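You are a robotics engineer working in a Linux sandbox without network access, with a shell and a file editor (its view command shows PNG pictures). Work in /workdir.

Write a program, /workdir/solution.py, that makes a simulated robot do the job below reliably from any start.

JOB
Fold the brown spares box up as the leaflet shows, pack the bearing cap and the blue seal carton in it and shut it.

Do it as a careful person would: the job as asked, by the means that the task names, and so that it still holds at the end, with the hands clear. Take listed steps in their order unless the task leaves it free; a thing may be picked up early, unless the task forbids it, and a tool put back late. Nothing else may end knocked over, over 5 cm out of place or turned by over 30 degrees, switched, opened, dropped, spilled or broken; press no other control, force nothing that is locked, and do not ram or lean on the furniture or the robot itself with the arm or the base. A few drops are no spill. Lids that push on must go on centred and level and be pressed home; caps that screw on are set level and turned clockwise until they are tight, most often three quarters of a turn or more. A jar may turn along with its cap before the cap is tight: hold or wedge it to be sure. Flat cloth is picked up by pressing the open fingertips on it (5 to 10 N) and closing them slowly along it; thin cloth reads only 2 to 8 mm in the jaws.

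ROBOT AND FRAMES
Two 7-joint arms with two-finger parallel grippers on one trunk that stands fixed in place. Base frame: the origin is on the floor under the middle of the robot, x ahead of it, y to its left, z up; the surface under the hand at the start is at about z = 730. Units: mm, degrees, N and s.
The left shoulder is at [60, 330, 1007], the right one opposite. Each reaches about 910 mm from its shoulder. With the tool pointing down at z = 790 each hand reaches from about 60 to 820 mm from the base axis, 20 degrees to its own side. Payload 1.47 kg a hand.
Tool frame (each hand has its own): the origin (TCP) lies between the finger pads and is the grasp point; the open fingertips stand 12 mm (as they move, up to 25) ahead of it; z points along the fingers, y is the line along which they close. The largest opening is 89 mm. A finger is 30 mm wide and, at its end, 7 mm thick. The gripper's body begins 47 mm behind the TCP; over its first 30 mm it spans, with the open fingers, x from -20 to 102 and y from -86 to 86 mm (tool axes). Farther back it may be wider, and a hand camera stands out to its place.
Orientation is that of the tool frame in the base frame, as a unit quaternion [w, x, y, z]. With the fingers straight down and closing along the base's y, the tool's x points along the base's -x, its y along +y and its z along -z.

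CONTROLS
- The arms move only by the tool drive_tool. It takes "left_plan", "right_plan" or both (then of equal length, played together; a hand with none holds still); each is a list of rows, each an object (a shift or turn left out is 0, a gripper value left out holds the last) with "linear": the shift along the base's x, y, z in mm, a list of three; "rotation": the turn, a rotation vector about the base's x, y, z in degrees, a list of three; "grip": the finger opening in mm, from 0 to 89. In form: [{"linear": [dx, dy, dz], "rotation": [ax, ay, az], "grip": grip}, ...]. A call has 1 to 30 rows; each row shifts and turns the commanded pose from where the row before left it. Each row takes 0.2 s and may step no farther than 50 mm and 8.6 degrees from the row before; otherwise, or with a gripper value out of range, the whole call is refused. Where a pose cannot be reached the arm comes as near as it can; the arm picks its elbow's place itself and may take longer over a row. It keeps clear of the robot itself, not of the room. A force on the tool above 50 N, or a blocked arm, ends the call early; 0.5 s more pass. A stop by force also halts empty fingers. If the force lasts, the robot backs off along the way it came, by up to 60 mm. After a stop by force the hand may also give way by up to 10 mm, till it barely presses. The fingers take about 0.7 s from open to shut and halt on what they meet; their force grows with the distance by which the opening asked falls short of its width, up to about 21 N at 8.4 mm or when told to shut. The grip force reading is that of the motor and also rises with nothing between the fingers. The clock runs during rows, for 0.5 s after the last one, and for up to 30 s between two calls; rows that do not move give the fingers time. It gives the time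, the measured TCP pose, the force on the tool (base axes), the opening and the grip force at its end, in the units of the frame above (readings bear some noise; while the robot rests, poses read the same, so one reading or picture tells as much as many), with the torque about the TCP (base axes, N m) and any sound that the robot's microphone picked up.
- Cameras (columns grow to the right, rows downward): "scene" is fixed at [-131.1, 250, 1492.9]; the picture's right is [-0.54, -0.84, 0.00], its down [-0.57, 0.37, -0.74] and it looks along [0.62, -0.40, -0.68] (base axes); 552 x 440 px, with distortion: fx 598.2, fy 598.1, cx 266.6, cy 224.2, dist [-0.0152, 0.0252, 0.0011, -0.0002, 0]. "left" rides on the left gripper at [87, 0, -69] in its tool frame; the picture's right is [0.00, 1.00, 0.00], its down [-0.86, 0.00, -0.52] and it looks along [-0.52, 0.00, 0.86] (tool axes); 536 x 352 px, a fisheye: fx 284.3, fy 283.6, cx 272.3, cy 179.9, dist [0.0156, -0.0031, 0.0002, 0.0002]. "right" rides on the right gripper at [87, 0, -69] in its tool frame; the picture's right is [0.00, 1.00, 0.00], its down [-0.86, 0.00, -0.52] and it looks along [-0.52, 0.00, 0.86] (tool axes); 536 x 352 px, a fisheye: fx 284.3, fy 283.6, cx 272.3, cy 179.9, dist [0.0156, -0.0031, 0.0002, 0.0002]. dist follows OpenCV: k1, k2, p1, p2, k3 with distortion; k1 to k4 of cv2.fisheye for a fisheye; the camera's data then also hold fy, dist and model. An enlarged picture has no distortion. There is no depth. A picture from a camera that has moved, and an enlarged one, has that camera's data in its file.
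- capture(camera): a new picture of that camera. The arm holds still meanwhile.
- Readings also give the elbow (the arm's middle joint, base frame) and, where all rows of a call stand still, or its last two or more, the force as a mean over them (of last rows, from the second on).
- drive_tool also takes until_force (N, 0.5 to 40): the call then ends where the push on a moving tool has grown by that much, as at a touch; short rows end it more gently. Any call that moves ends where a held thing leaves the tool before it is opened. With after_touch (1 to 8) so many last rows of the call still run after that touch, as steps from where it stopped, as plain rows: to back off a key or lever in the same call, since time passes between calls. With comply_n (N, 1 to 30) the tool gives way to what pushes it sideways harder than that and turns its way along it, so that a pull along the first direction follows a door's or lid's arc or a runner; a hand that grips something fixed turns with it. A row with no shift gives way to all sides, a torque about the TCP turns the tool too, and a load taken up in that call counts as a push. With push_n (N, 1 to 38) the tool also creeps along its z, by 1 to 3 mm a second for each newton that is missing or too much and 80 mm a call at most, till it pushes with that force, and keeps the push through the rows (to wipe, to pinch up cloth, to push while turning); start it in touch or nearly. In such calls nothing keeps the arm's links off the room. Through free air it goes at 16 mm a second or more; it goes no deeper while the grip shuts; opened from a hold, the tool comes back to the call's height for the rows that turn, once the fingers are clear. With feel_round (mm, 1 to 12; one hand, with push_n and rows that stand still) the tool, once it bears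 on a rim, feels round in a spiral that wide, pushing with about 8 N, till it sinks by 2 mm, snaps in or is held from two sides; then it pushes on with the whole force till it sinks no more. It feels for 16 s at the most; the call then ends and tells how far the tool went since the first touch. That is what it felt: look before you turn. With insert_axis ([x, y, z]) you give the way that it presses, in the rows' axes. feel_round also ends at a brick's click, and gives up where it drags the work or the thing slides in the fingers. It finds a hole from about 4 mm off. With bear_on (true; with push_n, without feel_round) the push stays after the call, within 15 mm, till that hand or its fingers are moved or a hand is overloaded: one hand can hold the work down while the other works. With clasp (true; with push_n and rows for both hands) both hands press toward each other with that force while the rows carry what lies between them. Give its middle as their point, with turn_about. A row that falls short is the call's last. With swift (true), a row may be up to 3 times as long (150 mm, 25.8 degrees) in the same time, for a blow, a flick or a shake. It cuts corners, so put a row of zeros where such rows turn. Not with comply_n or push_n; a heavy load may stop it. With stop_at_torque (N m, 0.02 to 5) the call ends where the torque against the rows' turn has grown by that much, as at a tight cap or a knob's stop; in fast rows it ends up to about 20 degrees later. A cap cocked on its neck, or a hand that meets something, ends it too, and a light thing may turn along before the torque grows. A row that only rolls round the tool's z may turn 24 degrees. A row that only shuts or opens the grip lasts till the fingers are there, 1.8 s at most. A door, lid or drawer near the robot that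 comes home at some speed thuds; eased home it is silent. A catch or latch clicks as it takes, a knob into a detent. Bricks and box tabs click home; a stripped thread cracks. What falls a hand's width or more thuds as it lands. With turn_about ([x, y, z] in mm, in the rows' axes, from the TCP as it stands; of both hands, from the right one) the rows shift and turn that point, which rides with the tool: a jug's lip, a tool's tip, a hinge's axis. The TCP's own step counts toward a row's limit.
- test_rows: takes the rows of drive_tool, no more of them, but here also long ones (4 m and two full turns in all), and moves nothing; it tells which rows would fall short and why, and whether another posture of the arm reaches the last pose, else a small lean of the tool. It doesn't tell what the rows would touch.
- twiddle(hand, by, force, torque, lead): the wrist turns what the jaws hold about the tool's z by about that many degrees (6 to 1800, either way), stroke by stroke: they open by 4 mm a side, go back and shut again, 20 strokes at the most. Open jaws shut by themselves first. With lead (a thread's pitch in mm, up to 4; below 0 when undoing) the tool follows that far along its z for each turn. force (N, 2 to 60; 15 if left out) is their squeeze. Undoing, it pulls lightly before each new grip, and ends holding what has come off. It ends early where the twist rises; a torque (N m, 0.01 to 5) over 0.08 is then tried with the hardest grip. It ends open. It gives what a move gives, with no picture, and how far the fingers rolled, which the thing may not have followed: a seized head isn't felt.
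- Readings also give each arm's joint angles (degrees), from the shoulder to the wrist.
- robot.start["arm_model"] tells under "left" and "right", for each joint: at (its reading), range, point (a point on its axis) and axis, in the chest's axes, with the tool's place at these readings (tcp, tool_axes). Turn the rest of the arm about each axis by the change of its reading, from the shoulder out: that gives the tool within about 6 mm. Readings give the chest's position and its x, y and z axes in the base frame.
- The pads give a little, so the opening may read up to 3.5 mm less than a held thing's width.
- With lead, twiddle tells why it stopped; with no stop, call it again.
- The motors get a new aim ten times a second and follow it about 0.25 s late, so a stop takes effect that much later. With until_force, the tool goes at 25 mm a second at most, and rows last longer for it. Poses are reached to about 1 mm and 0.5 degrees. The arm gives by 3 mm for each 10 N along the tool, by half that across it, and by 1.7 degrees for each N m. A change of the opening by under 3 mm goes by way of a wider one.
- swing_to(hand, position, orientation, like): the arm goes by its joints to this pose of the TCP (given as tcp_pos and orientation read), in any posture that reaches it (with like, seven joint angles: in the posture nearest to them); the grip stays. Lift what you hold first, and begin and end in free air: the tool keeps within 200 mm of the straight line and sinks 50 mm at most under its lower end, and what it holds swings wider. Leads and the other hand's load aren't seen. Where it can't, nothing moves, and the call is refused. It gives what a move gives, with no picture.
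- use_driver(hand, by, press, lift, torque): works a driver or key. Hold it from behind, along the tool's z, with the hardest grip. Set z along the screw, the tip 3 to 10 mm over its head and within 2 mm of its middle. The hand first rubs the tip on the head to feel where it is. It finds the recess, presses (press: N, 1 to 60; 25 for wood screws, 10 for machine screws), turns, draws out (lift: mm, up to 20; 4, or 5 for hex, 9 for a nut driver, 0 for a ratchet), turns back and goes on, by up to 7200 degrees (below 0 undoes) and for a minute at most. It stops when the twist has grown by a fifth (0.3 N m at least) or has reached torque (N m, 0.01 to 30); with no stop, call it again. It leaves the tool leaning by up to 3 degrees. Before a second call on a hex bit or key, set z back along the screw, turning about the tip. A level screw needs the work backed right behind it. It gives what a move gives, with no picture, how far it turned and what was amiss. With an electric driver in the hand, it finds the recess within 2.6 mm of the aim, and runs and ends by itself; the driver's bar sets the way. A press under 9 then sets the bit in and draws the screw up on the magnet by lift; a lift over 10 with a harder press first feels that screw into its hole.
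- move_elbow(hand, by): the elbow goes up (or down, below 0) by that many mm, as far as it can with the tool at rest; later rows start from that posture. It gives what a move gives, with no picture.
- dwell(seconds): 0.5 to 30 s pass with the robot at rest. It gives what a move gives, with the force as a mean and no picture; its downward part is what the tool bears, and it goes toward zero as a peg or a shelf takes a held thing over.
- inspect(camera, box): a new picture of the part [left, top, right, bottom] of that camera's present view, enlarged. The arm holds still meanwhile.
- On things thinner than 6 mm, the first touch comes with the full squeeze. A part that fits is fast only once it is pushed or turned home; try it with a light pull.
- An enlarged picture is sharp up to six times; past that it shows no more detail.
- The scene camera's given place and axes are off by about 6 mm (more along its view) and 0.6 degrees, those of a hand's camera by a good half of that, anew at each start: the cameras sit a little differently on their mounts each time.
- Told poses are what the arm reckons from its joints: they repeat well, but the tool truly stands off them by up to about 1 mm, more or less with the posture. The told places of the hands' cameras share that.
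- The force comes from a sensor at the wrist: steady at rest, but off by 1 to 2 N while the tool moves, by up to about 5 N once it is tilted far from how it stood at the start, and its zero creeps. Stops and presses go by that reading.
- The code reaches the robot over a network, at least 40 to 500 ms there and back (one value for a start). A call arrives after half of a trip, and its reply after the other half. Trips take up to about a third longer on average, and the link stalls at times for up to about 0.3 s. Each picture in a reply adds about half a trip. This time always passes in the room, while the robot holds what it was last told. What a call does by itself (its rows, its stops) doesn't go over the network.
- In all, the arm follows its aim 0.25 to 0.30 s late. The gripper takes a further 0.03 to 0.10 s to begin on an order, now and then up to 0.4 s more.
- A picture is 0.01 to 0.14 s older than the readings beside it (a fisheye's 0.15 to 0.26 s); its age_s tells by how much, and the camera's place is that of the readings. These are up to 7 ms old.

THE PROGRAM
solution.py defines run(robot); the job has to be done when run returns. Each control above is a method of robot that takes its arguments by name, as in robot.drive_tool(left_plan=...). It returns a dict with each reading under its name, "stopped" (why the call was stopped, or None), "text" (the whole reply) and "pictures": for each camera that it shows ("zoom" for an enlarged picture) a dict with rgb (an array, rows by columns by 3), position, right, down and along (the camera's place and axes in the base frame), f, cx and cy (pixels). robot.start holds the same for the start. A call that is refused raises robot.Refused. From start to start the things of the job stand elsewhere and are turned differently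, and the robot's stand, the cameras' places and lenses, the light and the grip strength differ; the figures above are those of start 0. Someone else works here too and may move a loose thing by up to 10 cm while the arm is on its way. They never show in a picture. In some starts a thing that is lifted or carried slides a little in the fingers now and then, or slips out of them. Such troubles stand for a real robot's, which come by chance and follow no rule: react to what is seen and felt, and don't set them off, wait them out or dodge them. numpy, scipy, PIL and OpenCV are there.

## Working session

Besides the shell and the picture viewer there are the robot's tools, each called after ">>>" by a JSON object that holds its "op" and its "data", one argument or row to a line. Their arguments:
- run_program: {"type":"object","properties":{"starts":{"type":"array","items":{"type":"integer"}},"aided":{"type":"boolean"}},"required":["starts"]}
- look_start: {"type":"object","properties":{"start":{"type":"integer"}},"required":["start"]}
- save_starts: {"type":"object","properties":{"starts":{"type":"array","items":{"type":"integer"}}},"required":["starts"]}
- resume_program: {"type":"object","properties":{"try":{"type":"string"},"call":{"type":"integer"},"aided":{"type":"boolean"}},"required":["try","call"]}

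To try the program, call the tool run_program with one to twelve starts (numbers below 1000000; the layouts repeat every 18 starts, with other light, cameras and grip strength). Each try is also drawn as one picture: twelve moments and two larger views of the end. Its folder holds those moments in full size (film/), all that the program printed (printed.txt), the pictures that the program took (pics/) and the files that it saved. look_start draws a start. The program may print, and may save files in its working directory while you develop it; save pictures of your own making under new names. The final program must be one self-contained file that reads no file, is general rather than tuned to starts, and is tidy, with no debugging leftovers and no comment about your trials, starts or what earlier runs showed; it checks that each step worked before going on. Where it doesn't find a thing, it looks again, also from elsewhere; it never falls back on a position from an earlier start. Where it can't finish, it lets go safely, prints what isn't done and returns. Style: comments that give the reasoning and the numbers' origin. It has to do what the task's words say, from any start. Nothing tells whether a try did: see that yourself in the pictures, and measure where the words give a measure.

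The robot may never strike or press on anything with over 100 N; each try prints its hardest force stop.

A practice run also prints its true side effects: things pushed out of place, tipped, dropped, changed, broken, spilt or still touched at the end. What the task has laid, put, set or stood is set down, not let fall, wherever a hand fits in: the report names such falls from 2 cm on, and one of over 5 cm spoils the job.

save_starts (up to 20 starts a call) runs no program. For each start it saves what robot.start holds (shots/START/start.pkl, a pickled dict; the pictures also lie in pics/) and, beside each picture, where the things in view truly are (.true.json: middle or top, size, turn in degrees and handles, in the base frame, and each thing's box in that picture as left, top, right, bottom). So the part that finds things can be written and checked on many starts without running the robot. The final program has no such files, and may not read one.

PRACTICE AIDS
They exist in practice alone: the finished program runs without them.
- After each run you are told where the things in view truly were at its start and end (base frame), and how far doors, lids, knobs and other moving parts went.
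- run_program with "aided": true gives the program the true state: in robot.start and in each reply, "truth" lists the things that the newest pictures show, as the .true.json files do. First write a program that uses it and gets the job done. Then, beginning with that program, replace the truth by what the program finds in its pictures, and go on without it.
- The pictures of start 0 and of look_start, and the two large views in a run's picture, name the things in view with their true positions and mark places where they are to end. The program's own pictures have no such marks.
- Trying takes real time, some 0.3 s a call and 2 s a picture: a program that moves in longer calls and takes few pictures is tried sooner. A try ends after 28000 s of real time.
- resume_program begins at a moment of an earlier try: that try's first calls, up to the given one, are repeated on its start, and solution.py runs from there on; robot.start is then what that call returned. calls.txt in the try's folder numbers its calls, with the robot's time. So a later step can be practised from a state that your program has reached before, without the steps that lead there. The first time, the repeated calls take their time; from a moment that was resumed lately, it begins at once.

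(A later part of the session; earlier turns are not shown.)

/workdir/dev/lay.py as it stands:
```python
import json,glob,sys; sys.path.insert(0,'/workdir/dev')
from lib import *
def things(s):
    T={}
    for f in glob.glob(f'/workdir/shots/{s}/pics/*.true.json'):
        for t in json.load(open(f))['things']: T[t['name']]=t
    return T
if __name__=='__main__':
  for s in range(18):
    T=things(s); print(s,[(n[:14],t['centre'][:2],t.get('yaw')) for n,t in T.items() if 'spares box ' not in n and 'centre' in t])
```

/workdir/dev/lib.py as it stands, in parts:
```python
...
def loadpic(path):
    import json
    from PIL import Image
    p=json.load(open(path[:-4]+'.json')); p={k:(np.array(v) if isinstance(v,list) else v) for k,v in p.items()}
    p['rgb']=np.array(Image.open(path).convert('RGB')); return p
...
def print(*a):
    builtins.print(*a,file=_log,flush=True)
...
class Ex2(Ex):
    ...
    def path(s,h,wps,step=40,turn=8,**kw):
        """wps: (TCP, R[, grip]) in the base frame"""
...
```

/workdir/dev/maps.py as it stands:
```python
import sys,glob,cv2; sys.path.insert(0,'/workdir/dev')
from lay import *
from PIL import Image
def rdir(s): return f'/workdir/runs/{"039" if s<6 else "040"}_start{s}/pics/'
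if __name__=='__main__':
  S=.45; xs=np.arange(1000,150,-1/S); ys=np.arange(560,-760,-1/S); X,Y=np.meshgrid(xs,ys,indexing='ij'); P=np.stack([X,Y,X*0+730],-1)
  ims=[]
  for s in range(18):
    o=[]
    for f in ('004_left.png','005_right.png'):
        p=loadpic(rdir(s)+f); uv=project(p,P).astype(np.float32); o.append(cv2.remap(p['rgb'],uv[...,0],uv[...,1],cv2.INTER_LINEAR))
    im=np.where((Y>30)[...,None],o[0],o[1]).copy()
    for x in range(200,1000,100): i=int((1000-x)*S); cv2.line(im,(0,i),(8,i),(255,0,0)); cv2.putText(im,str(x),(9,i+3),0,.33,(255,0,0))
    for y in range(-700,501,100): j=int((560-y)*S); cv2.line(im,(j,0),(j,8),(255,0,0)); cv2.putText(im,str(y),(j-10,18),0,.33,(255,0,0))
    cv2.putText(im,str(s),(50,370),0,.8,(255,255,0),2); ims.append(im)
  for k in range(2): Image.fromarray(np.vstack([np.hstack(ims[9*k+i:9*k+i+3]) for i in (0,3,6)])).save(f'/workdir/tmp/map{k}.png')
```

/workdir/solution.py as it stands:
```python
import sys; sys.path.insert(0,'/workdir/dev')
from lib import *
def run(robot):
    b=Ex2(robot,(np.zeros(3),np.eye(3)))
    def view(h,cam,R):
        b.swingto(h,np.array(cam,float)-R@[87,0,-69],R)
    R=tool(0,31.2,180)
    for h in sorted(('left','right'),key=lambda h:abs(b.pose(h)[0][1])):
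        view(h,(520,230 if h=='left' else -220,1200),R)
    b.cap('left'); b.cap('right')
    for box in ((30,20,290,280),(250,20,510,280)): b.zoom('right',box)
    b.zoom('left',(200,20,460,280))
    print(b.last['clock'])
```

View /workdir/tmp/a.png

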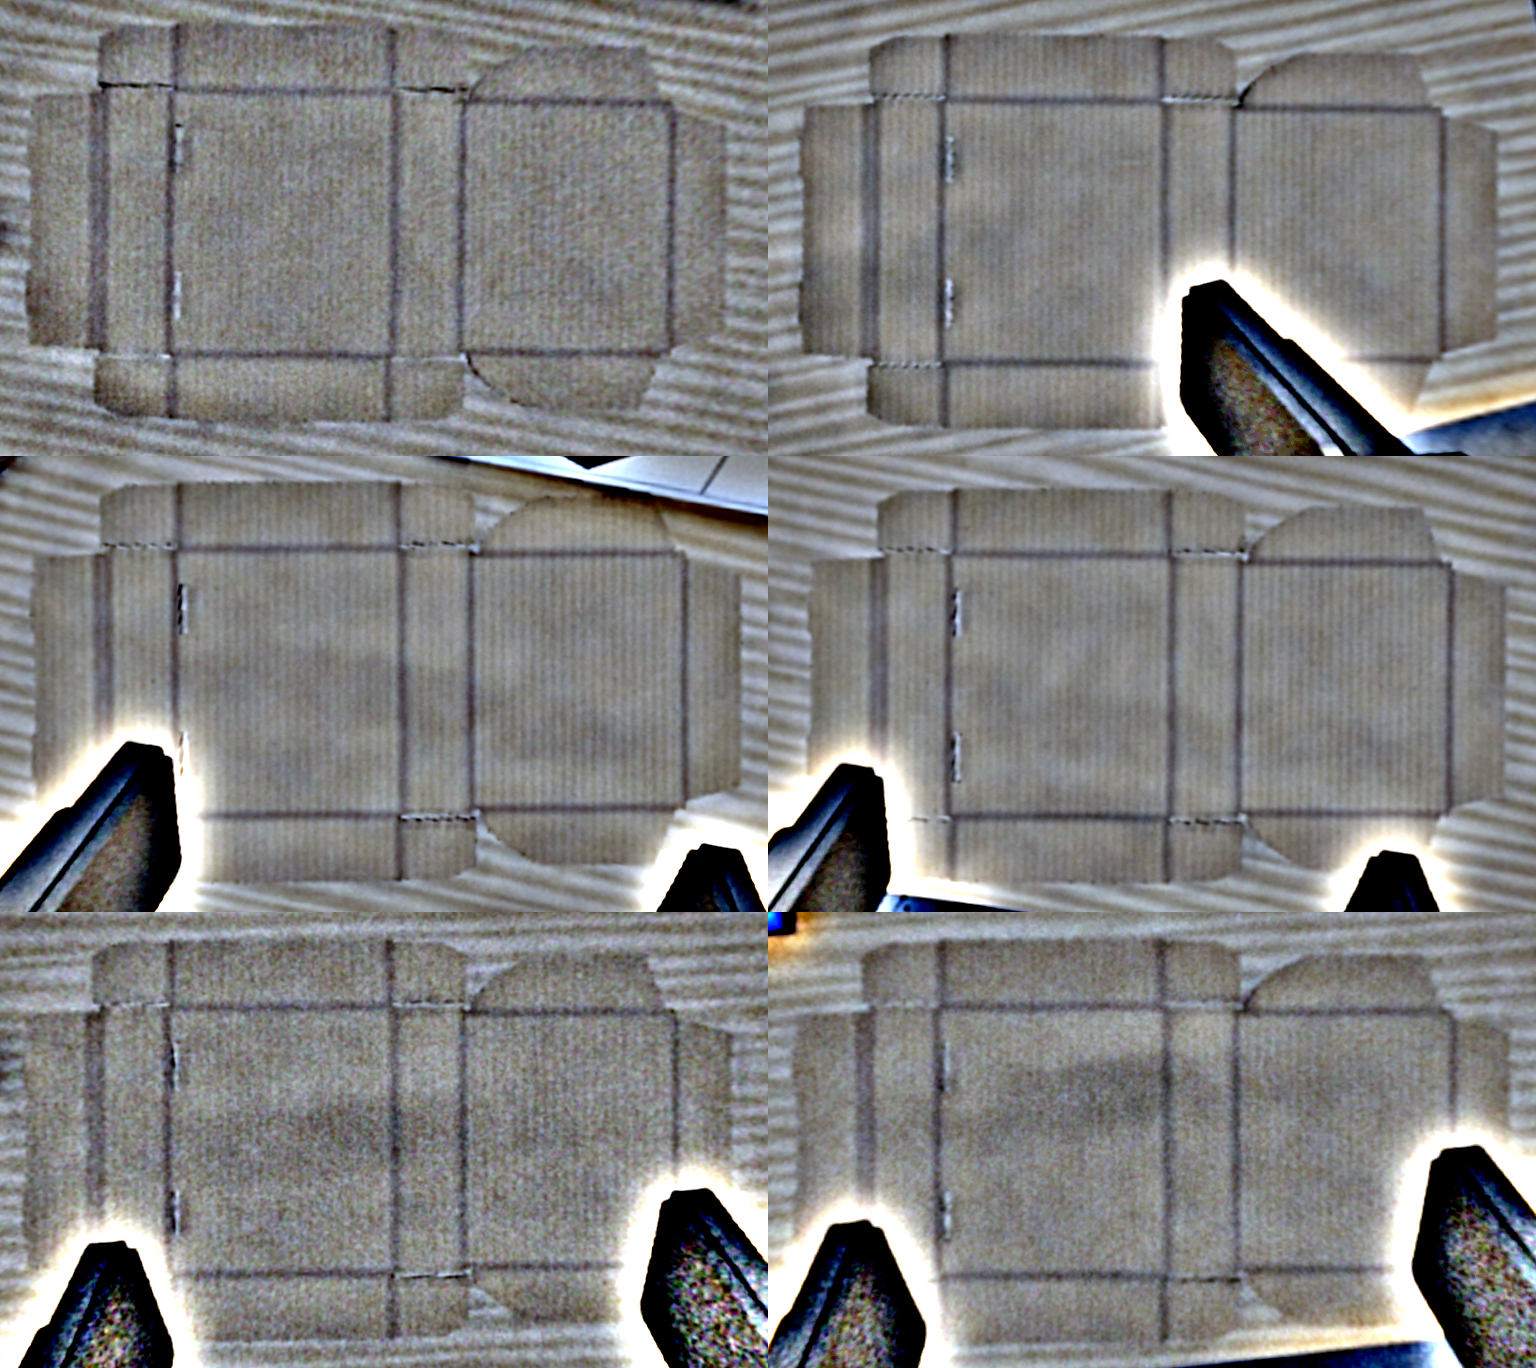

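```bash
mkdir -p /workdir/src; cd /workdir; cat > src/a_base.py <<'E'
"""Fold a die-cut mailer box, pack a bearing cap and a seal carton in it and shut it."""
import cv2
import numpy as np
from scipy import ndimage
from scipy.optimize import least_squares
from scipy.spatial.transform import Rotation

# ---------------------------------------------------------------------------------------------
# Dimensions (mm).  Box frame: origin on the bench under the middle of the base panel, +y toward
# the front wall (the robot's left), +x toward the far side.  The blank's figures are measured
# from rectified top views of it, the gripper's from pictures of the fingers.
# ---------------------------------------------------------------------------------------------
BENCH_Z = 730.0
CARD = 3.0
PIVOT_Z = 1.5                   # creases turn about the middle of the card
SIDE_X, SIDE_EDGE = 101.5, 153.0
EAR_Y, EAR_END = 83.2, 142.0
WALL_Y = 86.6                   # front wall at +, back wall at -
ROLL_Y, INNER_Y, FRONT_EDGE = 137.8, 144.4, 194.8
LID_Y, FLAP_Y, FLAP_EDGE = -137.5, -300.6, -345.0
WING_X, WING_EDGE = 97.0, 141.5
RIM_Z = 54.0

SHOULDER = {'left': np.array([60., 330., 1007.]), 'right': np.array([60., -330., 1007.])}
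CAMERA_AT = np.array([87., 0., -69.])       # in the tool frame
CAMERA_TILT = 31.2                          # between the camera's axis and the tool's
PAD_HALF = 15.0                             # half the width of a finger
WRIST_BACK, WRIST_OFFSET = 247.0, 76.0      # TCP to the wrist's level, and that level to its centre
UPPER_ARM, FOREARM = 297.7, 351.2           # between joint centres, from the arm model


def tip_z(opening):
    """How far the fingertips stand ahead of the TCP at this opening."""
    return float(np.interp(opening, [0, 15, 30, 45, 60, 75, 89], [25, 25.4, 25, 23.7, 21.3, 17.5, 12]))


class Trouble(Exception):
    """A step has not worked and cannot be put right."""


# ---------------------------------------------------------------------------------------------
# Geometry
# ---------------------------------------------------------------------------------------------
def cosd(a):
    return np.cos(np.radians(a))


def sind(a):
    return np.sin(np.radians(a))


def wrap(a):
    return (a + 180) % 360 - 180


def turn(vector):
    """Rotation matrix of a rotation vector in degrees."""
    return Rotation.from_rotvec(np.radians(vector)).as_matrix()


def turn_vector(matrix):
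    return np.degrees(Rotation.from_matrix(matrix).as_rotvec())


def about_z(angle):
    return turn([0, 0, angle])


def tool(camera, lean=0, toward=0):
    """Fingers down, the camera on the side of azimuth `camera`, the wrist leaning `toward`."""
    return turn([-lean * sind(toward), lean * cosd(toward), 0]) @ about_z(camera) @ np.diag([1., -1., -1.])


def arc(y, z, radius, angle):
    """Point on a circle about a crease that runs along x."""
    return y + radius * cosd(angle), z + radius * sind(angle)


class Frame:
    """A frame that lies on the bench."""

    def __init__(self, x, y, yaw):
        self.x, self.y, self.yaw = float(x), float(y), float(yaw)
        self.origin = np.array([x, y, BENCH_Z], float)
        self.axes = about_z(yaw)

    def __iter__(self):
        return iter((self.x, self.y, self.yaw))

    def point(self, p):
        return self.origin + np.asarray(p, float) @ self.axes.T

    def local(self, p):
        return (np.asarray(p, float) - self.origin) @ self.axes

    def child(self, x, y, yaw=0):
        return Frame(*self.point([x, y, 0])[:2], self.yaw + yaw)

    def pose(self, p, rotation, spot, grip=None):
        """Waypoint that puts `spot` (tool frame) at p, with p and rotation given in this frame."""
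        r = self.axes @ rotation
        return self.point(p) - r @ np.asarray(spot, float), r, grip


WORLD = Frame(0, 0, 0)


E
cat > src/b_vision.py <<'E'
# ---------------------------------------------------------------------------------------------
# Seeing
# ---------------------------------------------------------------------------------------------
class View:
    """A picture of a hand's camera.  `mount` corrects the told camera: shift (mm), turn (deg)."""

    def __init__(self, picture, mount=np.zeros(6)):
        self.picture = picture
        self.log = np.log(picture['rgb'].astype(np.float32) + 4)
        self.mount = mount

    def camera(self, mount=None):
        mount = self.mount if mount is None else mount
        axes = np.array([self.picture[k] for k in ('right', 'down', 'along')], float).T
        return np.array(self.picture['position']) + axes @ mount[:3], axes @ turn(mount[3:])

    def pixels(self, points, mount=None):
        position, axes = self.camera(mount)
        d = (points - position) @ axes
        radius = np.maximum(np.hypot(d[..., 0], d[..., 1]), 1e-9)
        angle = np.arctan2(radius, d[..., 2])
        scale = angle * np.polyval([*self.picture['dist'][::-1], 1], angle ** 2) / radius
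        return np.stack([self.picture['f'] * scale * d[..., 0] + self.picture['cx'],
                         self.picture['fy'] * scale * d[..., 1] + self.picture['cy']], -1)

    def sample(self, points):
        """Log colours at these points of the room; NaN outside the picture."""
        uv = self.pixels(points).astype(np.float32).reshape(points.shape[0], -1, 2)
        out = cv2.remap(self.log, uv[..., 0], uv[..., 1], cv2.INTER_LINEAR,
                        borderMode=cv2.BORDER_CONSTANT, borderValue=(np.nan,) * 3)
        return out.reshape(points.shape)


def grid(frame, xs, ys, z):
    x, y = np.meshgrid(xs, ys, indexing='ij')
    return frame.point(np.stack([x, y, np.full(x.shape, float(z))], -1))


def brown(log):
    """Where log colours are those of card or bench, whatever the camera's colour cast."""
    with np.errstate(invalid='ignore'):
        red, yellow = log[..., 0] - log[..., 1], log[..., 1] - log[..., 2]
        return (red > 0.0) & (red + yellow > 0.3) & (log[..., 1] > np.log(40))


# A crease is a dark line about 5 mm wide; the two of the rolled wall merge to one of 12 mm.
# Each entry: the part whose folding hides it, its two ends and its width.
CREASES = [('back', (-100, -WALL_Y), (100, -WALL_Y), 5), ('back', (-95, LID_Y), (95, LID_Y), 5),
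           ('flap', (-90, FLAP_Y), (90, FLAP_Y), 5),
           ('front', (-34, WALL_Y), (34, WALL_Y), 5),
           ('front', (-98, (ROLL_Y + INNER_Y) / 2), (98, (ROLL_Y + INNER_Y) / 2), 12)]
for _s in (1, -1):
    CREASES += [(('side', _s), (_s * SIDE_X, -78), (_s * SIDE_X, 78), 5),
                (('side', _s), (_s * 110, EAR_Y), (_s * 150, EAR_Y), 5),
                (('side', _s), (_s * 110, -EAR_Y), (_s * 150, -EAR_Y), 5),
                ('front', (_s * 81, WALL_Y), (_s * 99, WALL_Y), 5),
                (('wing', _s), (_s * WING_X, -294), (_s * WING_X, -146), 5)]


def search_creases(views, folded):
    """Coarse pose of the box anywhere on the bench: the best match of the creases still flat."""
    step, half = 2.0, 620
    line = np.arange(-half, half, step)
    tops = []
    for view in views:
        log = view.sample(grid(WORLD, 520 + line, -150 + line, CARD))
        known = ndimage.binary_erosion(brown(log), iterations=4)
        tops.append((np.nan_to_num(log.mean(-1)), known.astype(np.float32)))
    best = (-np.inf, None)
    for yaw in np.arange(-70, 71, 1.5):
        frame = Frame(520, -150, yaw)
        warp = cv2.getRotationMatrix2D((half / step,) * 2, -yaw, 1)
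        dark, count = np.zeros((2, len(line), len(line)), np.float32), 0
        for grey, known in tops:
            grey, known = (cv2.warpAffine(a, warp, a.shape) for a in (grey, known))
            count = count + known
            for axis, blur in enumerate(((2, 3), (3, 2))):
                smooth = cv2.blur(cv2.GaussianBlur(grey, (0, 0), 1.0), (5, 1) if axis == 0 else (1, 5))
                sides = np.roll(smooth, 4, axis) + np.roll(smooth, -4, axis)
                dark[axis] += known * np.clip(sides / 2 - smooth, -0.06, 0.06)
        dark /= np.maximum(count, 1)
        score = 0
        for part, a, b, _ in CREASES:
            if part not in folded:
                n = int(np.hypot(b[0] - a[0], b[1] - a[1]) / step)
                axis = 0 if a[0] == b[0] else 1
                total = cv2.boxFilter(dark[axis], -1, (n, 1) if axis == 0 else (1, n), normalize=False)
                score = score + np.roll(total, [-int(round((p + q) / 2 / step)) for p, q in zip(a, b)], (0, 1))
        i, j = np.unravel_index(np.argmax(score), score.shape)
        if score[i, j] > best[0]:
            best = (score[i, j] * step, frame.child(line[i], line[j]))
    return best


E
cat > dev/t1.py <<'E'
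import sys,time; sys.path.insert(0,'/workdir/dev')
from maps import rdir,things,loadpic
exec(open('/workdir/src/a_base.py').read()+open('/workdir/src/b_vision.py').read())
for s in range(18):
    V=[View(loadpic(rdir(s)+f)) for f in ('004_left.png','005_right.png')]
    t=things(s)['brown spares box']; t0=time.time(); sc,f=search_creases(V,set()); t1=time.time()-t0
    sc2,f2=search_creases(V,{('side',1),('side',-1),'front'})
    print(s,round(sc,1),np.round([f.x-t['centre'][0],f.y-t['centre'][1],wrap(f.yaw-t['yaw']-180)],1),round(t1,1),'| lid only',round(sc2,1),np.round([f2.x-f.x,f2.y-f.y,f2.yaw-f.yaw]))
E
python3 dev/t1.py
```

```text
0 58.4 [ 0.9  1.4 -1.5] 1.9 | lid only 19.5 [ 166. -439.  -10.]
1 60.8 [ 1.6  1.3 -1. ] 1.8 | lid only 20.3 [13. -0. -3.]
2 48.1 [ 5.9  3.2 -2.5] 1.9 | lid only 37.7 [4. 0. 0.]
3 46.9 [ 5.1  2.  -1.5] 1.8 | lid only 33.9 [4. 1. 0.]
4 53.3 [-1.  -3.3 -0.5] 1.9 | lid only 18.7 [  69. -506.  -15.]
5 23.9 [ 2.3  7.3 -1.5] 1.9 | lid only 18.2 [ 80. 212.   0.]
6 34.4 [ 5.2  3.3 -2. ] 1.9 | lid only 24.1 [ 7. -4.  0.]
7 35.9 [ 0.1  1.4 -0.5] 1.9 | lid only 10.7 [491. -11. -26.]
8 71.0 [-2.2  2.7 -0.5] 1.9 | lid only 42.3 [0. 0. 0.]
9 42.7 [10.4 -1.4 -2.5] 1.8 | lid only 27.0 [ 5. -1. -2.]
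10 41.9 [ 9.9 -1.9 -2. ] 1.9 | lid only 38.9 [-5. -1.  2.]
11 33.3 [45.7 14.8 -3. ] 1.9 | lid only 34.7 [-36. -11.   2.]
12 34.9 [ 3.  -1.2 -1.5] 1.8 | lid only 18.3 [ 9. -4. -2.]
13 54.9 [ 0.4 -3.8 -1. ] 1.8 | lid only 17.6 [-132. -578.  -16.]
14 41.3 [-0.5  1.4 -2. ] 1.8 | lid only 33.7 [ 8. -1.  0.]
15 46.3 [ 3.9  3.1 -2. ] 1.9 | lid only 21.6 [ 8. -5. -2.]
16 45.5 [ 8.7  3.8 -2. ] 1.8 | lid only 37.3 [ 2. -0.  0.]
17 58.8 [ 4.6 -0.4 -1.5] 1.9 | lid only 43.1 [-1.  0.  2.]
```

```bash
cd /workdir; sed -i 's/if score\[i, j\] > best\[0\]:/if score[i, j] * step > best[0]:/' src/b_vision.py; sed -i "s/for f in ('004_left.png','005_right.png')\]/for f in ('005_right.png',)]/" dev/t1.py; python3 dev/t1.py; python3 - <<'E'
import sys,time; sys.path.insert(0,'/workdir/dev')
from maps import *
exec(open('/workdir/src/a_base.py').read()+open('/workdir/src/b_vision.py').read())
np.set_printoptions(precision=2)
for s in range(18):
    T=things(s); t=T['brown spares box']; f=Frame(*t['centre'][:2],t['yaw']+180); o=[]
    for n in ('005_right.png','004_left.png'):
        v=View(loadpic(rdir(s)+n)); 
        def col(fr,xs,ys,z=3):
            l=np.nanmedian(v.sample(grid(fr,xs,ys,z)).reshape(-1,3),0); return np.array([l[0]-l[1],l[1]-l[2],l[1]])
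        c=col(f,np.arange(-80,80,4),np.arange(-60,60,4)); o.append(c)
        if n[4]=='r': o.append(col(f,np.arange(-80,80,4),np.arange(205,215,2),0)-c)
        else:
            k=T['bearing cap']; o.append(col(Frame(*k['centre'][:2],k['yaw']),np.arange(-35,35,2),np.arange(-8,8,2),12)-c)
            k=T['blue seal carton']; o.append(col(Frame(*k['centre'][:2],k['yaw']),np.arange(-20,20,2),np.arange(-20,20,2),22)-c)
    print(s,*o)
E
```

```text
0 82.5 [-2.2  2.5  0. ] 1.5 | lid only 43.3 [0. 0. 0.]
1 84.3 [-2.  -0.2  0.5] 1.4 | lid only 49.9 [0. 0. 0.]
2 88.9 [ 2.9  3.9 -1. ] 1.5 | lid only 49.4 [0. 0. 0.]
3 53.9 [ 2.4 -0.1  0. ] 1.5 | lid only 41.3 [-1.  2.  0.]
4 62.0 [-4.  -4.4  1. ] 1.5 | lid only 36.2 [ 4. -3. -2.]
5 60.5 [-0.5  0.1  0. ] 1.5 | lid only 30.8 [-0. -2.  0.]
6 68.2 [1.4 3.5 1. ] 1.4 | lid only 35.0 [-1.  3.  0.]
7 76.9 [1.3 3.  1. ] 1.4 | lid only 37.5 [0. 0. 0.]
8 81.0 [-2.2  2.7 -0.5] 1.4 | lid only 42.3 [0. 0. 0.]
9 80.1 [-0.4 -0.7  0.5] 1.4 | lid only 49.7 [-2.  0.  0.]
10 73.2 [ 3.1 -3.5 -0.5] 1.4 | lid only 46.3 [2. 0. 0.]
11 72.3 [-2.2  0.7  0. ] 1.4 | lid only 46.0 [ 1. -2.  0.]
12 88.3 [ 1.4 -1.9  0. ] 1.4 | lid only 48.6 [0. 0. 0.]
13 84.9 [ 0.4 -3.8 -1. ] 1.4 | lid only 51.0 [0. 0. 0.]
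14 74.2 [ 1.5  2.5 -0.5] 1.4 | lid only 43.1 [-4. -0.  2.]
15 74.9 [ 0.8  4.7 -0.5] 1.4 | lid only 36.3 [0. 0. 0.]
16 78.0 [ 3.7  6.2 -0.5] 1.4 | lid only 47.5 [-0. -2.  0.]
17 78.8 [1.5 1.3 0. ] 1.4 | lid only 44.1 [0. 0. 0.]
0 [0.23 0.34 4.73] [-0.09 -0.15 -1.15] [0.23 0.33 4.84] [-0.2  -0.31  0.64] [-0.46 -0.71 -0.12]
1 [0.12 0.31 4.93] [-0.01 -0.02  0.07] [0.14 0.31 5.04] [-0.16 -0.29  0.35] [-0.48 -0.71 -0.17]
2 [0.15 0.27 5.  ] [-0.02 -0.04  0.01] [0.18 0.3  4.94] [-0.17 -0.28  0.45] [-0.47 -0.73 -0.21]
3 [0.29 0.33 4.88] [-0.02 -0.01  0.14] [0.22 0.33 4.97] [-0.21 -0.31  0.55] [-0.45 -0.65 -0.12]
4 [0.18 0.31 4.75] [-0.16 -0.24 -1.07] [0.16 0.33 4.8 ] [-0.18 -0.32  0.64] [-0.49 -0.73 -0.12]
5 [0.23 0.36 4.63] [-0.03 -0.02  0.21] [0.19 0.35 4.81] [-0.21 -0.33  0.58] [-0.45 -0.69 -0.16]
6 [0.21 0.36 4.67] [-0.02 -0.03  0.12] [0.2  0.34 4.8 ] [-0.19 -0.33  0.55] [-0.45 -0.73 -0.14]
7 [0.24 0.36 4.51] [-0.01 -0.02  0.19] [0.23 0.36 4.61] [-0.21 -0.28 -0.06] [-0.46 -0.72 -0.05]
8 [0.25 0.33 4.66] [-0.02 -0.03  0.05] [0.25 0.37 4.81] [-0.2  -0.32  0.55] [-0.43 -0.66 -0.26]
9 [0.23 0.31 4.76] [-0.01 -0.    0.07] [0.27 0.35 4.68] [-0.19 -0.29  0.1 ] [-0.48 -0.75 -0.25]
10 [0.26 0.34 4.87] [-0.02 -0.03  0.11] [0.21 0.32 4.95] [-0.18 -0.28  0.46] [-0.42 -0.69 -0.12]
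11 [0.2  0.3  4.73] [-0.01 -0.02  0.12] [0.22 0.32 4.74] [-0.19 -0.28  0.21] [-0.49 -0.71 -0.21]
12 [0.18 0.29 4.69] [-0.01 -0.01  0.05] [0.18 0.27 4.66] [-0.16 -0.27  0.34] [-0.08 -0.18 -1.55]
13 [0.13 0.31 4.99] [-0.02 -0.03  0.13] [0.1  0.28 5.11] [-0.16 -0.3   0.33] [-0.48 -0.74 -0.15]
14 [0.19 0.27 4.82] [-0.02 -0.02  0.14] [0.18 0.27 4.85] [-0.18 -0.27 -0.01] [-0.43 -0.7  -0.08]
15 [0.16 0.27 4.57] [-0.02 -0.02  0.17] [0.16 0.26 4.67] [-0.17 -0.27  0.33] [-0.42 -0.68 -0.04]
16 [0.2  0.33 4.93] [-0.01 -0.01  0.03] [0.22 0.35 4.84] [-0.17 -0.3   0.22] [-0.41 -0.73 -0.21]
17 [0.22 0.33 4.67] [-0.09 -0.15 -1.28] [0.21 0.33 4.67] [-0.19 -0.29  0.43] [-0.46 -0.74 -0.18]
```

```bash
cd /workdir; ls runs/034_start9; for r in 030 031 033 034 035 036; do echo "== $r"; cat runs/${r}_start9/solution.py 2>/dev/null | tail -n +3; done; cut -c1-170 runs/033_start9/log.txt; cut -c1-170 runs/034_start9/log.txt
```

```text
calls.txt
film
film.png
log.txt
pics
printed.txt
solution.py
== 030
def run(robot):
    b=Ex2(robot); b.cap('scene'); h='right'
    pose,loc=scoop(b,h,'left side',45,1,1)
    sweep(b,h,pose,loc,162,back=70)
    b.cap('scene')
    pose,loc=scoop(b,h,'right side',-45,-1,1)
    sweep(b,h,pose,loc,162,back=70)
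    b.cap('scene')
    ear(b,h,-1,-1,tool(-90),160); b.cap('scene')
    ear(b,h,1,-1,tool(-90),160); b.cap('scene')
    letgo(b,'left'); b.shift('left',[0,130,0])
    hold(b,'right',(0,-35),28,tool(-90,25,-90)); b.cap('scene'); h='left'
    ear(b,h,-1,1,tool(90),160); b.cap('scene')
    ear(b,h,1,1,tool(90),160); b.cap('scene')
    upright(b,h,1,60,tool(90)); upright(b,h,-1,60,tool(90)); b.cap('scene')
    b.shift(h,[60,100,40])
    front1(b,h); b.cap('scene')
    front2(b,h); b.cap('scene'); b.cap('left')
== 031
def run(robot):
    b=Ex2(robot); b.cap('scene'); h='left'
    ear(b,h,-1,1,tool(90),160); b.cap('scene')
    ear(b,h,1,1,tool(90),160); b.cap('scene')
    upright(b,h,1,60,tool(90)); upright(b,h,-1,60,tool(90)); b.cap('scene')
    b.shift(h,[60,100,40])
    front1(b,h); b.cap('scene')
    front2(b,h); b.cap('scene'); b.cap('left')
== 033
def run(robot):
    b=Ex2(robot); b.cap('scene'); h='left'
    front3(b,h); b.cap('scene'); b.cap('left')
== 034
def run(robot):
    b=Ex2(robot); b.cap('scene'); h='left'; b.c,b.B=truthframe(b); f=1; az=0
    def W(y,z,lean,g,s=1): return (*b.P([0,y,z],tool(az,lean,90),[0,s*f*g/2,tipz(g)]),g)
    loc=lambda g:[0,f*g/2,tipz(g)]
    def st(r,t): b.st(t,h,loc); snd(r); print('   grasp',b.last['left_grasp_force'])
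    st(b.path(h,[W(89,20,0,30,-1)]),'open')
    st(b.path(h,[W(89,8,0,34,-1)]),'down')
    for g in (26,20,14,8,0):
        st(b.path(h,[W(89,8,0,g,-1)[:2]+(g,)] if g>=8 else [(*b.cmd[h],0)]),'g%d'%g)
    b.zoom(h,[130,130,410,340])
    for i in range(3): st(b.shift(h,[0,0,2]),'up')
    b.zoom(h,[130,130,410,340])
    for i in range(3): st(b.shift(h,[0,-4,0]),'in')
    for i in range(6): st(b.shift(h,[0,4,0]),'out')
    b.shift(h,[0,-12,0],g=30); b.shift(h,[0,0,100]); b.st('off',h)
== 035
def run(robot):
    b=Ex2(robot); b.cap('scene'); b.c,b.B=truthframe(b)
    letgo(b,'right'); b.swingto('right',*b.P([0,-330,170],tool(0),[0,0,25])); b.cap('scene'); b.c,b.B=truthframe(b)
    hold(b,'left',(0,-150),28,tool(90,22,90)); b.cap('scene'); h='right'
    pose,loc=scoop(b,h,'lid flap',0,-1,1); sweep2(b,h,pose,loc,176); b.cap('scene')
    pose,loc=scoop(b,h,'left lid wing',12,1,1); sweep2(b,h,pose,loc,162); b.cap('scene')
    pose,loc=scoop(b,h,'right lid wing',-12,-1,1); sweep2(b,h,pose,loc,162); b.cap('scene')
== 036
def run(robot):
    b=Ex2(robot); b.cap('scene'); b.c,b.B=truthframe(b); h='left'
    letgo(b,h); L=[0,0,25]; b.swingto(h,*b.P([0,83,130],tool(0),L))
    b.path(h,[(*b.P([0,83,130],tool(0),L),40),b.P([0,83,20],tool(0),L)]); b.shift(h,[0,0,0],g=0); b.st('grip',h)
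    b.shift(h,[25,100,0],step=15); b.st('drag',h); b.shift(h,[0,0,0],g=40); b.sync(h); b.shift(h,[0,0,110]); b.cap('scene'); b.c,b.B=truthframe(b)
    hold(b,'left',(0,-150),28,tool(90,22,90)); b.cap('scene'); h='right'
    pose,loc=scoop(b,h,'right lid wing',-12,-1,1); sweep2(b,h,pose,loc,162); b.cap('scene')
    b.c,b.B=truthframe(b); letgo(b,'left'); hold(b,'left',(0,30),28,tool(90,25,90)); b.cap('scene')
213 roll l[-0.7 45.7 92.3] F[-0.6 1.5 0.2] g34.5 o[-1 -1 29]|Ls=83 Rs=87 LF=90 RF=90 LB=85 RB=85 fw=90 wt=6 iw=6|[0 0] 171
215 roll l[-0.3 27.4 70.7] F[-1.2 2. 3.6] g22.0 o[-1 -1 28]|Ls=83 Rs=87 LF=96 RF=99 LB=85 RB=85 fw=91 wt=52 iw=13|[0 0] 171
217 roll l[ 0.7 42.4 51.8] F[ 0.3 -1.1 3.5] g0.0 o[-1 -1 28]|Ls=88 Rs=88 LF=92 RF=90 LB=85 RB=85 fw=86 wt=86 iw=12|[0 0] 171
218 roll l[ 2.8 44. 53.7] F[-2.1 10.6 10.5] g0.0 o[-1 -5 26]|Ls=88 Rs=88 LF=89 RF=89 LB=85 RB=85 fw=85 wt=88 iw=9|[0 0] 171
222 roll l[-0.3 38.8 49.9] F[-1. -1.4 2. ] g60.3 o[-1 -1 29]|Ls=89 Rs=89 LF=90 RF=89 LB=85 RB=85 fw=87 wt=90 iw=8|[0 0] 171
224 roll l[-0.5 39.8 50.4] F[-0.2 0.1 2. ] g60.3 o[-1 0 28]|Ls=89 Rs=89 LF=89 RF=89 LB=85 RB=85 fw=86 wt=90 iw=8|[0 0] 171
226 roll l[-0.3 39.5 38.4] F[ 0.3 -0.2 3.1] g52.5 o[-1 0 28]|Ls=90 Rs=90 LF=90 RF=90 LB=85 RB=85 fw=88 wt=97 iw=13|[0 0] 171
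  STOP stopped in row 2 (left hand): the held thing left the tool; the commanded pose is now the measured o
228 roll l[ 0.5 48.3 26.5] F[ 1. -0.6 0.9] g41.2 o[-1 -1 28]|Ls=90 Rs=90 LF=90 RF=90 LB=85 RB=85 fw=88 wt=97 iw=32|[0 0] 171
230 roll l[ 0.5 61.3 21.7] F[ 1.8 -4.2 0.5] g28.1 o[-1 0 28]|Ls=90 Rs=90 LF=90 RF=90 LB=85 RB=85 fw=88 wt=97 iw=51|[0 0] 171
232 roll l[ 0.3 68.3 20.7] F[ 0.3 -4.9 1.1] g20.9 o[-1 0 28]|Ls=90 Rs=90 LF=90 RF=90 LB=85 RB=85 fw=89 wt=96 iw=63|[0 0] 171
234 roll l[ 0.3 68.8 20.7] F[ 2. -7.2 -0.2] g20.3 o[-1 0 29]|Ls=90 Rs=90 LF=90 RF=90 LB=85 RB=85 fw=89 wt=95 iw=65|[0 0] 171
235 roll l[ 0.3 69. 20.8] F[ 2.1 -7. -0.4] g20.3 o[-1 0 28]|Ls=90 Rs=90 LF=90 RF=90 LB=85 RB=85 fw=89 wt=95 iw=66|[0 0] 171
239 off l[ -0.3 83.4 119.3] F[ 0. -0.1 -0.3] g29.9 o[-1 0 28]|Ls=84 Rs=88 LF=85 RF=87 LB=85 RB=85 fw=50 wt=56 iw=37|[0 0] 171
234 open l[-0.7 61.3 19.3] F[-1.2 -1.6 1.5] g30.4 o[-1 0 28]|Ls=90 Rs=90 LF=90 RF=90 LB=85 RB=85 fw=88 wt=96 iw=54|[0 0] 171
   grasp 0.8
236 down l[-0.3 56.9 7.8] F[ 1.2 -1.6 1.5] g34.8 o[-1 -1 28]|Ls=90 Rs=90 LF=90 RF=90 LB=85 RB=85 fw=89 wt=96 iw=56|[0 0] 171
   grasp 1.6
237 g26 l[-1.1 63.1 6.4] F[ 0.5 -4.7 -0.9] g26.7 o[-1 0 28]|Ls=90 Rs=90 LF=90 RF=90 LB=85 RB=85 fw=89 wt=97 iw=63|[0 0] 171
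   grasp 2.5
239 g20 l[-0.9 65.3 6.8] F[ 0.4 -7.9 -0.3] g24.1 o[-1 0 28]|Ls=89 Rs=90 LF=90 RF=90 LB=85 RB=85 fw=89 wt=90 iw=72|[0 0] 171
   grasp 10.2
241 g14 l[-0.9 71.3 7.4] F[ 0.4 -8.2 -0.3] g18.0 o[-1 1 28]|Ls=89 Rs=90 LF=90 RF=90 LB=85 RB=85 fw=89 wt=77 iw=93|[0 0] 171
   grasp 11.2
242 g8 l[-1.1 78.8 7.6] F[ 0.1 -6.9 0.9] g10.7 o[-1 1 28]|Ls=89 Rs=90 LF=90 RF=90 LB=85 RB=85 fw=90 wt=70 iw=108|[0 0] 171
   grasp 11.8
243 g0 l[-0.9 80.4 7.3] F[ 0.2 -6.1 1.2] g9.6 o[-1 1 28]|Ls=89 Rs=90 LF=90 RF=90 LB=85 RB=85 fw=90 wt=71 iw=109|[0 1] 171
   grasp 17.9
244 up l[-0.9 80.5 7.3] F[ 0.7 -5.9 -1.3] g9.3 o[-1 2 27]|Ls=89 Rs=90 LF=90 RF=90 LB=85 RB=85 fw=90 wt=71 iw=109|[0 1] 171
   grasp 19.0
245 up l[-0.9 80.6 7.3] F[ 1.9 -6.5 -4.9] g9.3 o[-1 1 28]|Ls=89 Rs=90 LF=90 RF=90 LB=85 RB=85 fw=90 wt=71 iw=109|[0 1] 171
   grasp 19.0
246 up l[-1.7 80.8 8.1] F[ 3. -7.1 -9.2] g9.6 o[-1 2 28]|Ls=89 Rs=90 LF=90 RF=90 LB=85 RB=85 fw=90 wt=71 iw=109|[0 1] 172
   grasp 18.3
248 in l[-2. 80.9 8.5] F[ 2.6 -2.3 -8.7] g9.6 o[-1 2 29]|Ls=89 Rs=90 LF=90 RF=90 LB=85 RB=85 fw=90 wt=72 iw=109|[0 1] 172
   grasp 18.5
249 in l[-1.9 80.8 8.2] F[-0.3 5.1 -7.4] g9.3 o[-1 2 28]|Ls=89 Rs=90 LF=90 RF=90 LB=85 RB=85 fw=90 wt=72 iw=109|[0 1] 172
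   grasp 18.6
250 in l[-1.7 79.7 7.7] F[-0.7 9.5 -7. ] g9.3 o[-1 0 29]|Ls=89 Rs=90 LF=90 RF=90 LB=85 RB=85 fw=90 wt=72 iw=108|[0 0] 172
   grasp 18.5
251 out l[-1.8 79.4 7.6] F[-0.2 4.1 -7.6] g9.3 o[-1 0 29]|Ls=89 Rs=90 LF=90 RF=90 LB=85 RB=85 fw=90 wt=72 iw=108|[0 0] 172
   grasp 18.6
252 out l[-1.7 79.4 8.9] F[-2.4 -1. -9. ] g9.6 o[-2 0 30]|Ls=89 Rs=90 LF=90 RF=90 LB=85 RB=85 fw=90 wt=72 iw=108 bw=1|[0 0] 172
   grasp 19.1
253 out l[-1.2 79.7 10.4] F[ -0.7 -6. -10.4] g9.6 o[-1 0 30]|Ls=89 Rs=90 LF=90 RF=90 LB=85 RB=85 fw=90 wt=72 iw=108 bw=1|[0 0] 171
   grasp 18.6
254 out l[-0.8 81.4 10.4] F[ -0.1 -9.6 -10.5] g9.6 o[-1 3 28]|Ls=89 Rs=90 LF=90 RF=90 LB=85 RB=85 fw=90 wt=72 iw=109 bw=1|[0 2] 171
   grasp 18.9
255 out l[-0.8 84. 10.6] F[ 0.2 -12.6 -10.9] g9.3 o[ 0 6 27]|Ls=89 Rs=90 LF=90 RF=90 LB=85 RB=85 fw=90 wt=72 iw=109 bw=1|[0 4] 171
   grasp 18.8
256 out l[-1. 86.1 10.6] F[ -0. -15.1 -10.8] g9.6 o[ 0 10 26]|Ls=89 Rs=90 LF=90 RF=90 LB=85 RB=85 fw=90 wt=72 iw=109 bw=1|[0 7] 171
   grasp 19.0
259 off l[ -0.2 88.6 113.7] F[-0.1 -0.3 -0.2] g29.6 o[-1 8 27]|Ls=89 Rs=90 LF=90 RF=90 LB=85 RB=85 fw=90 wt=76 iw=103|[-1 7] 171
```

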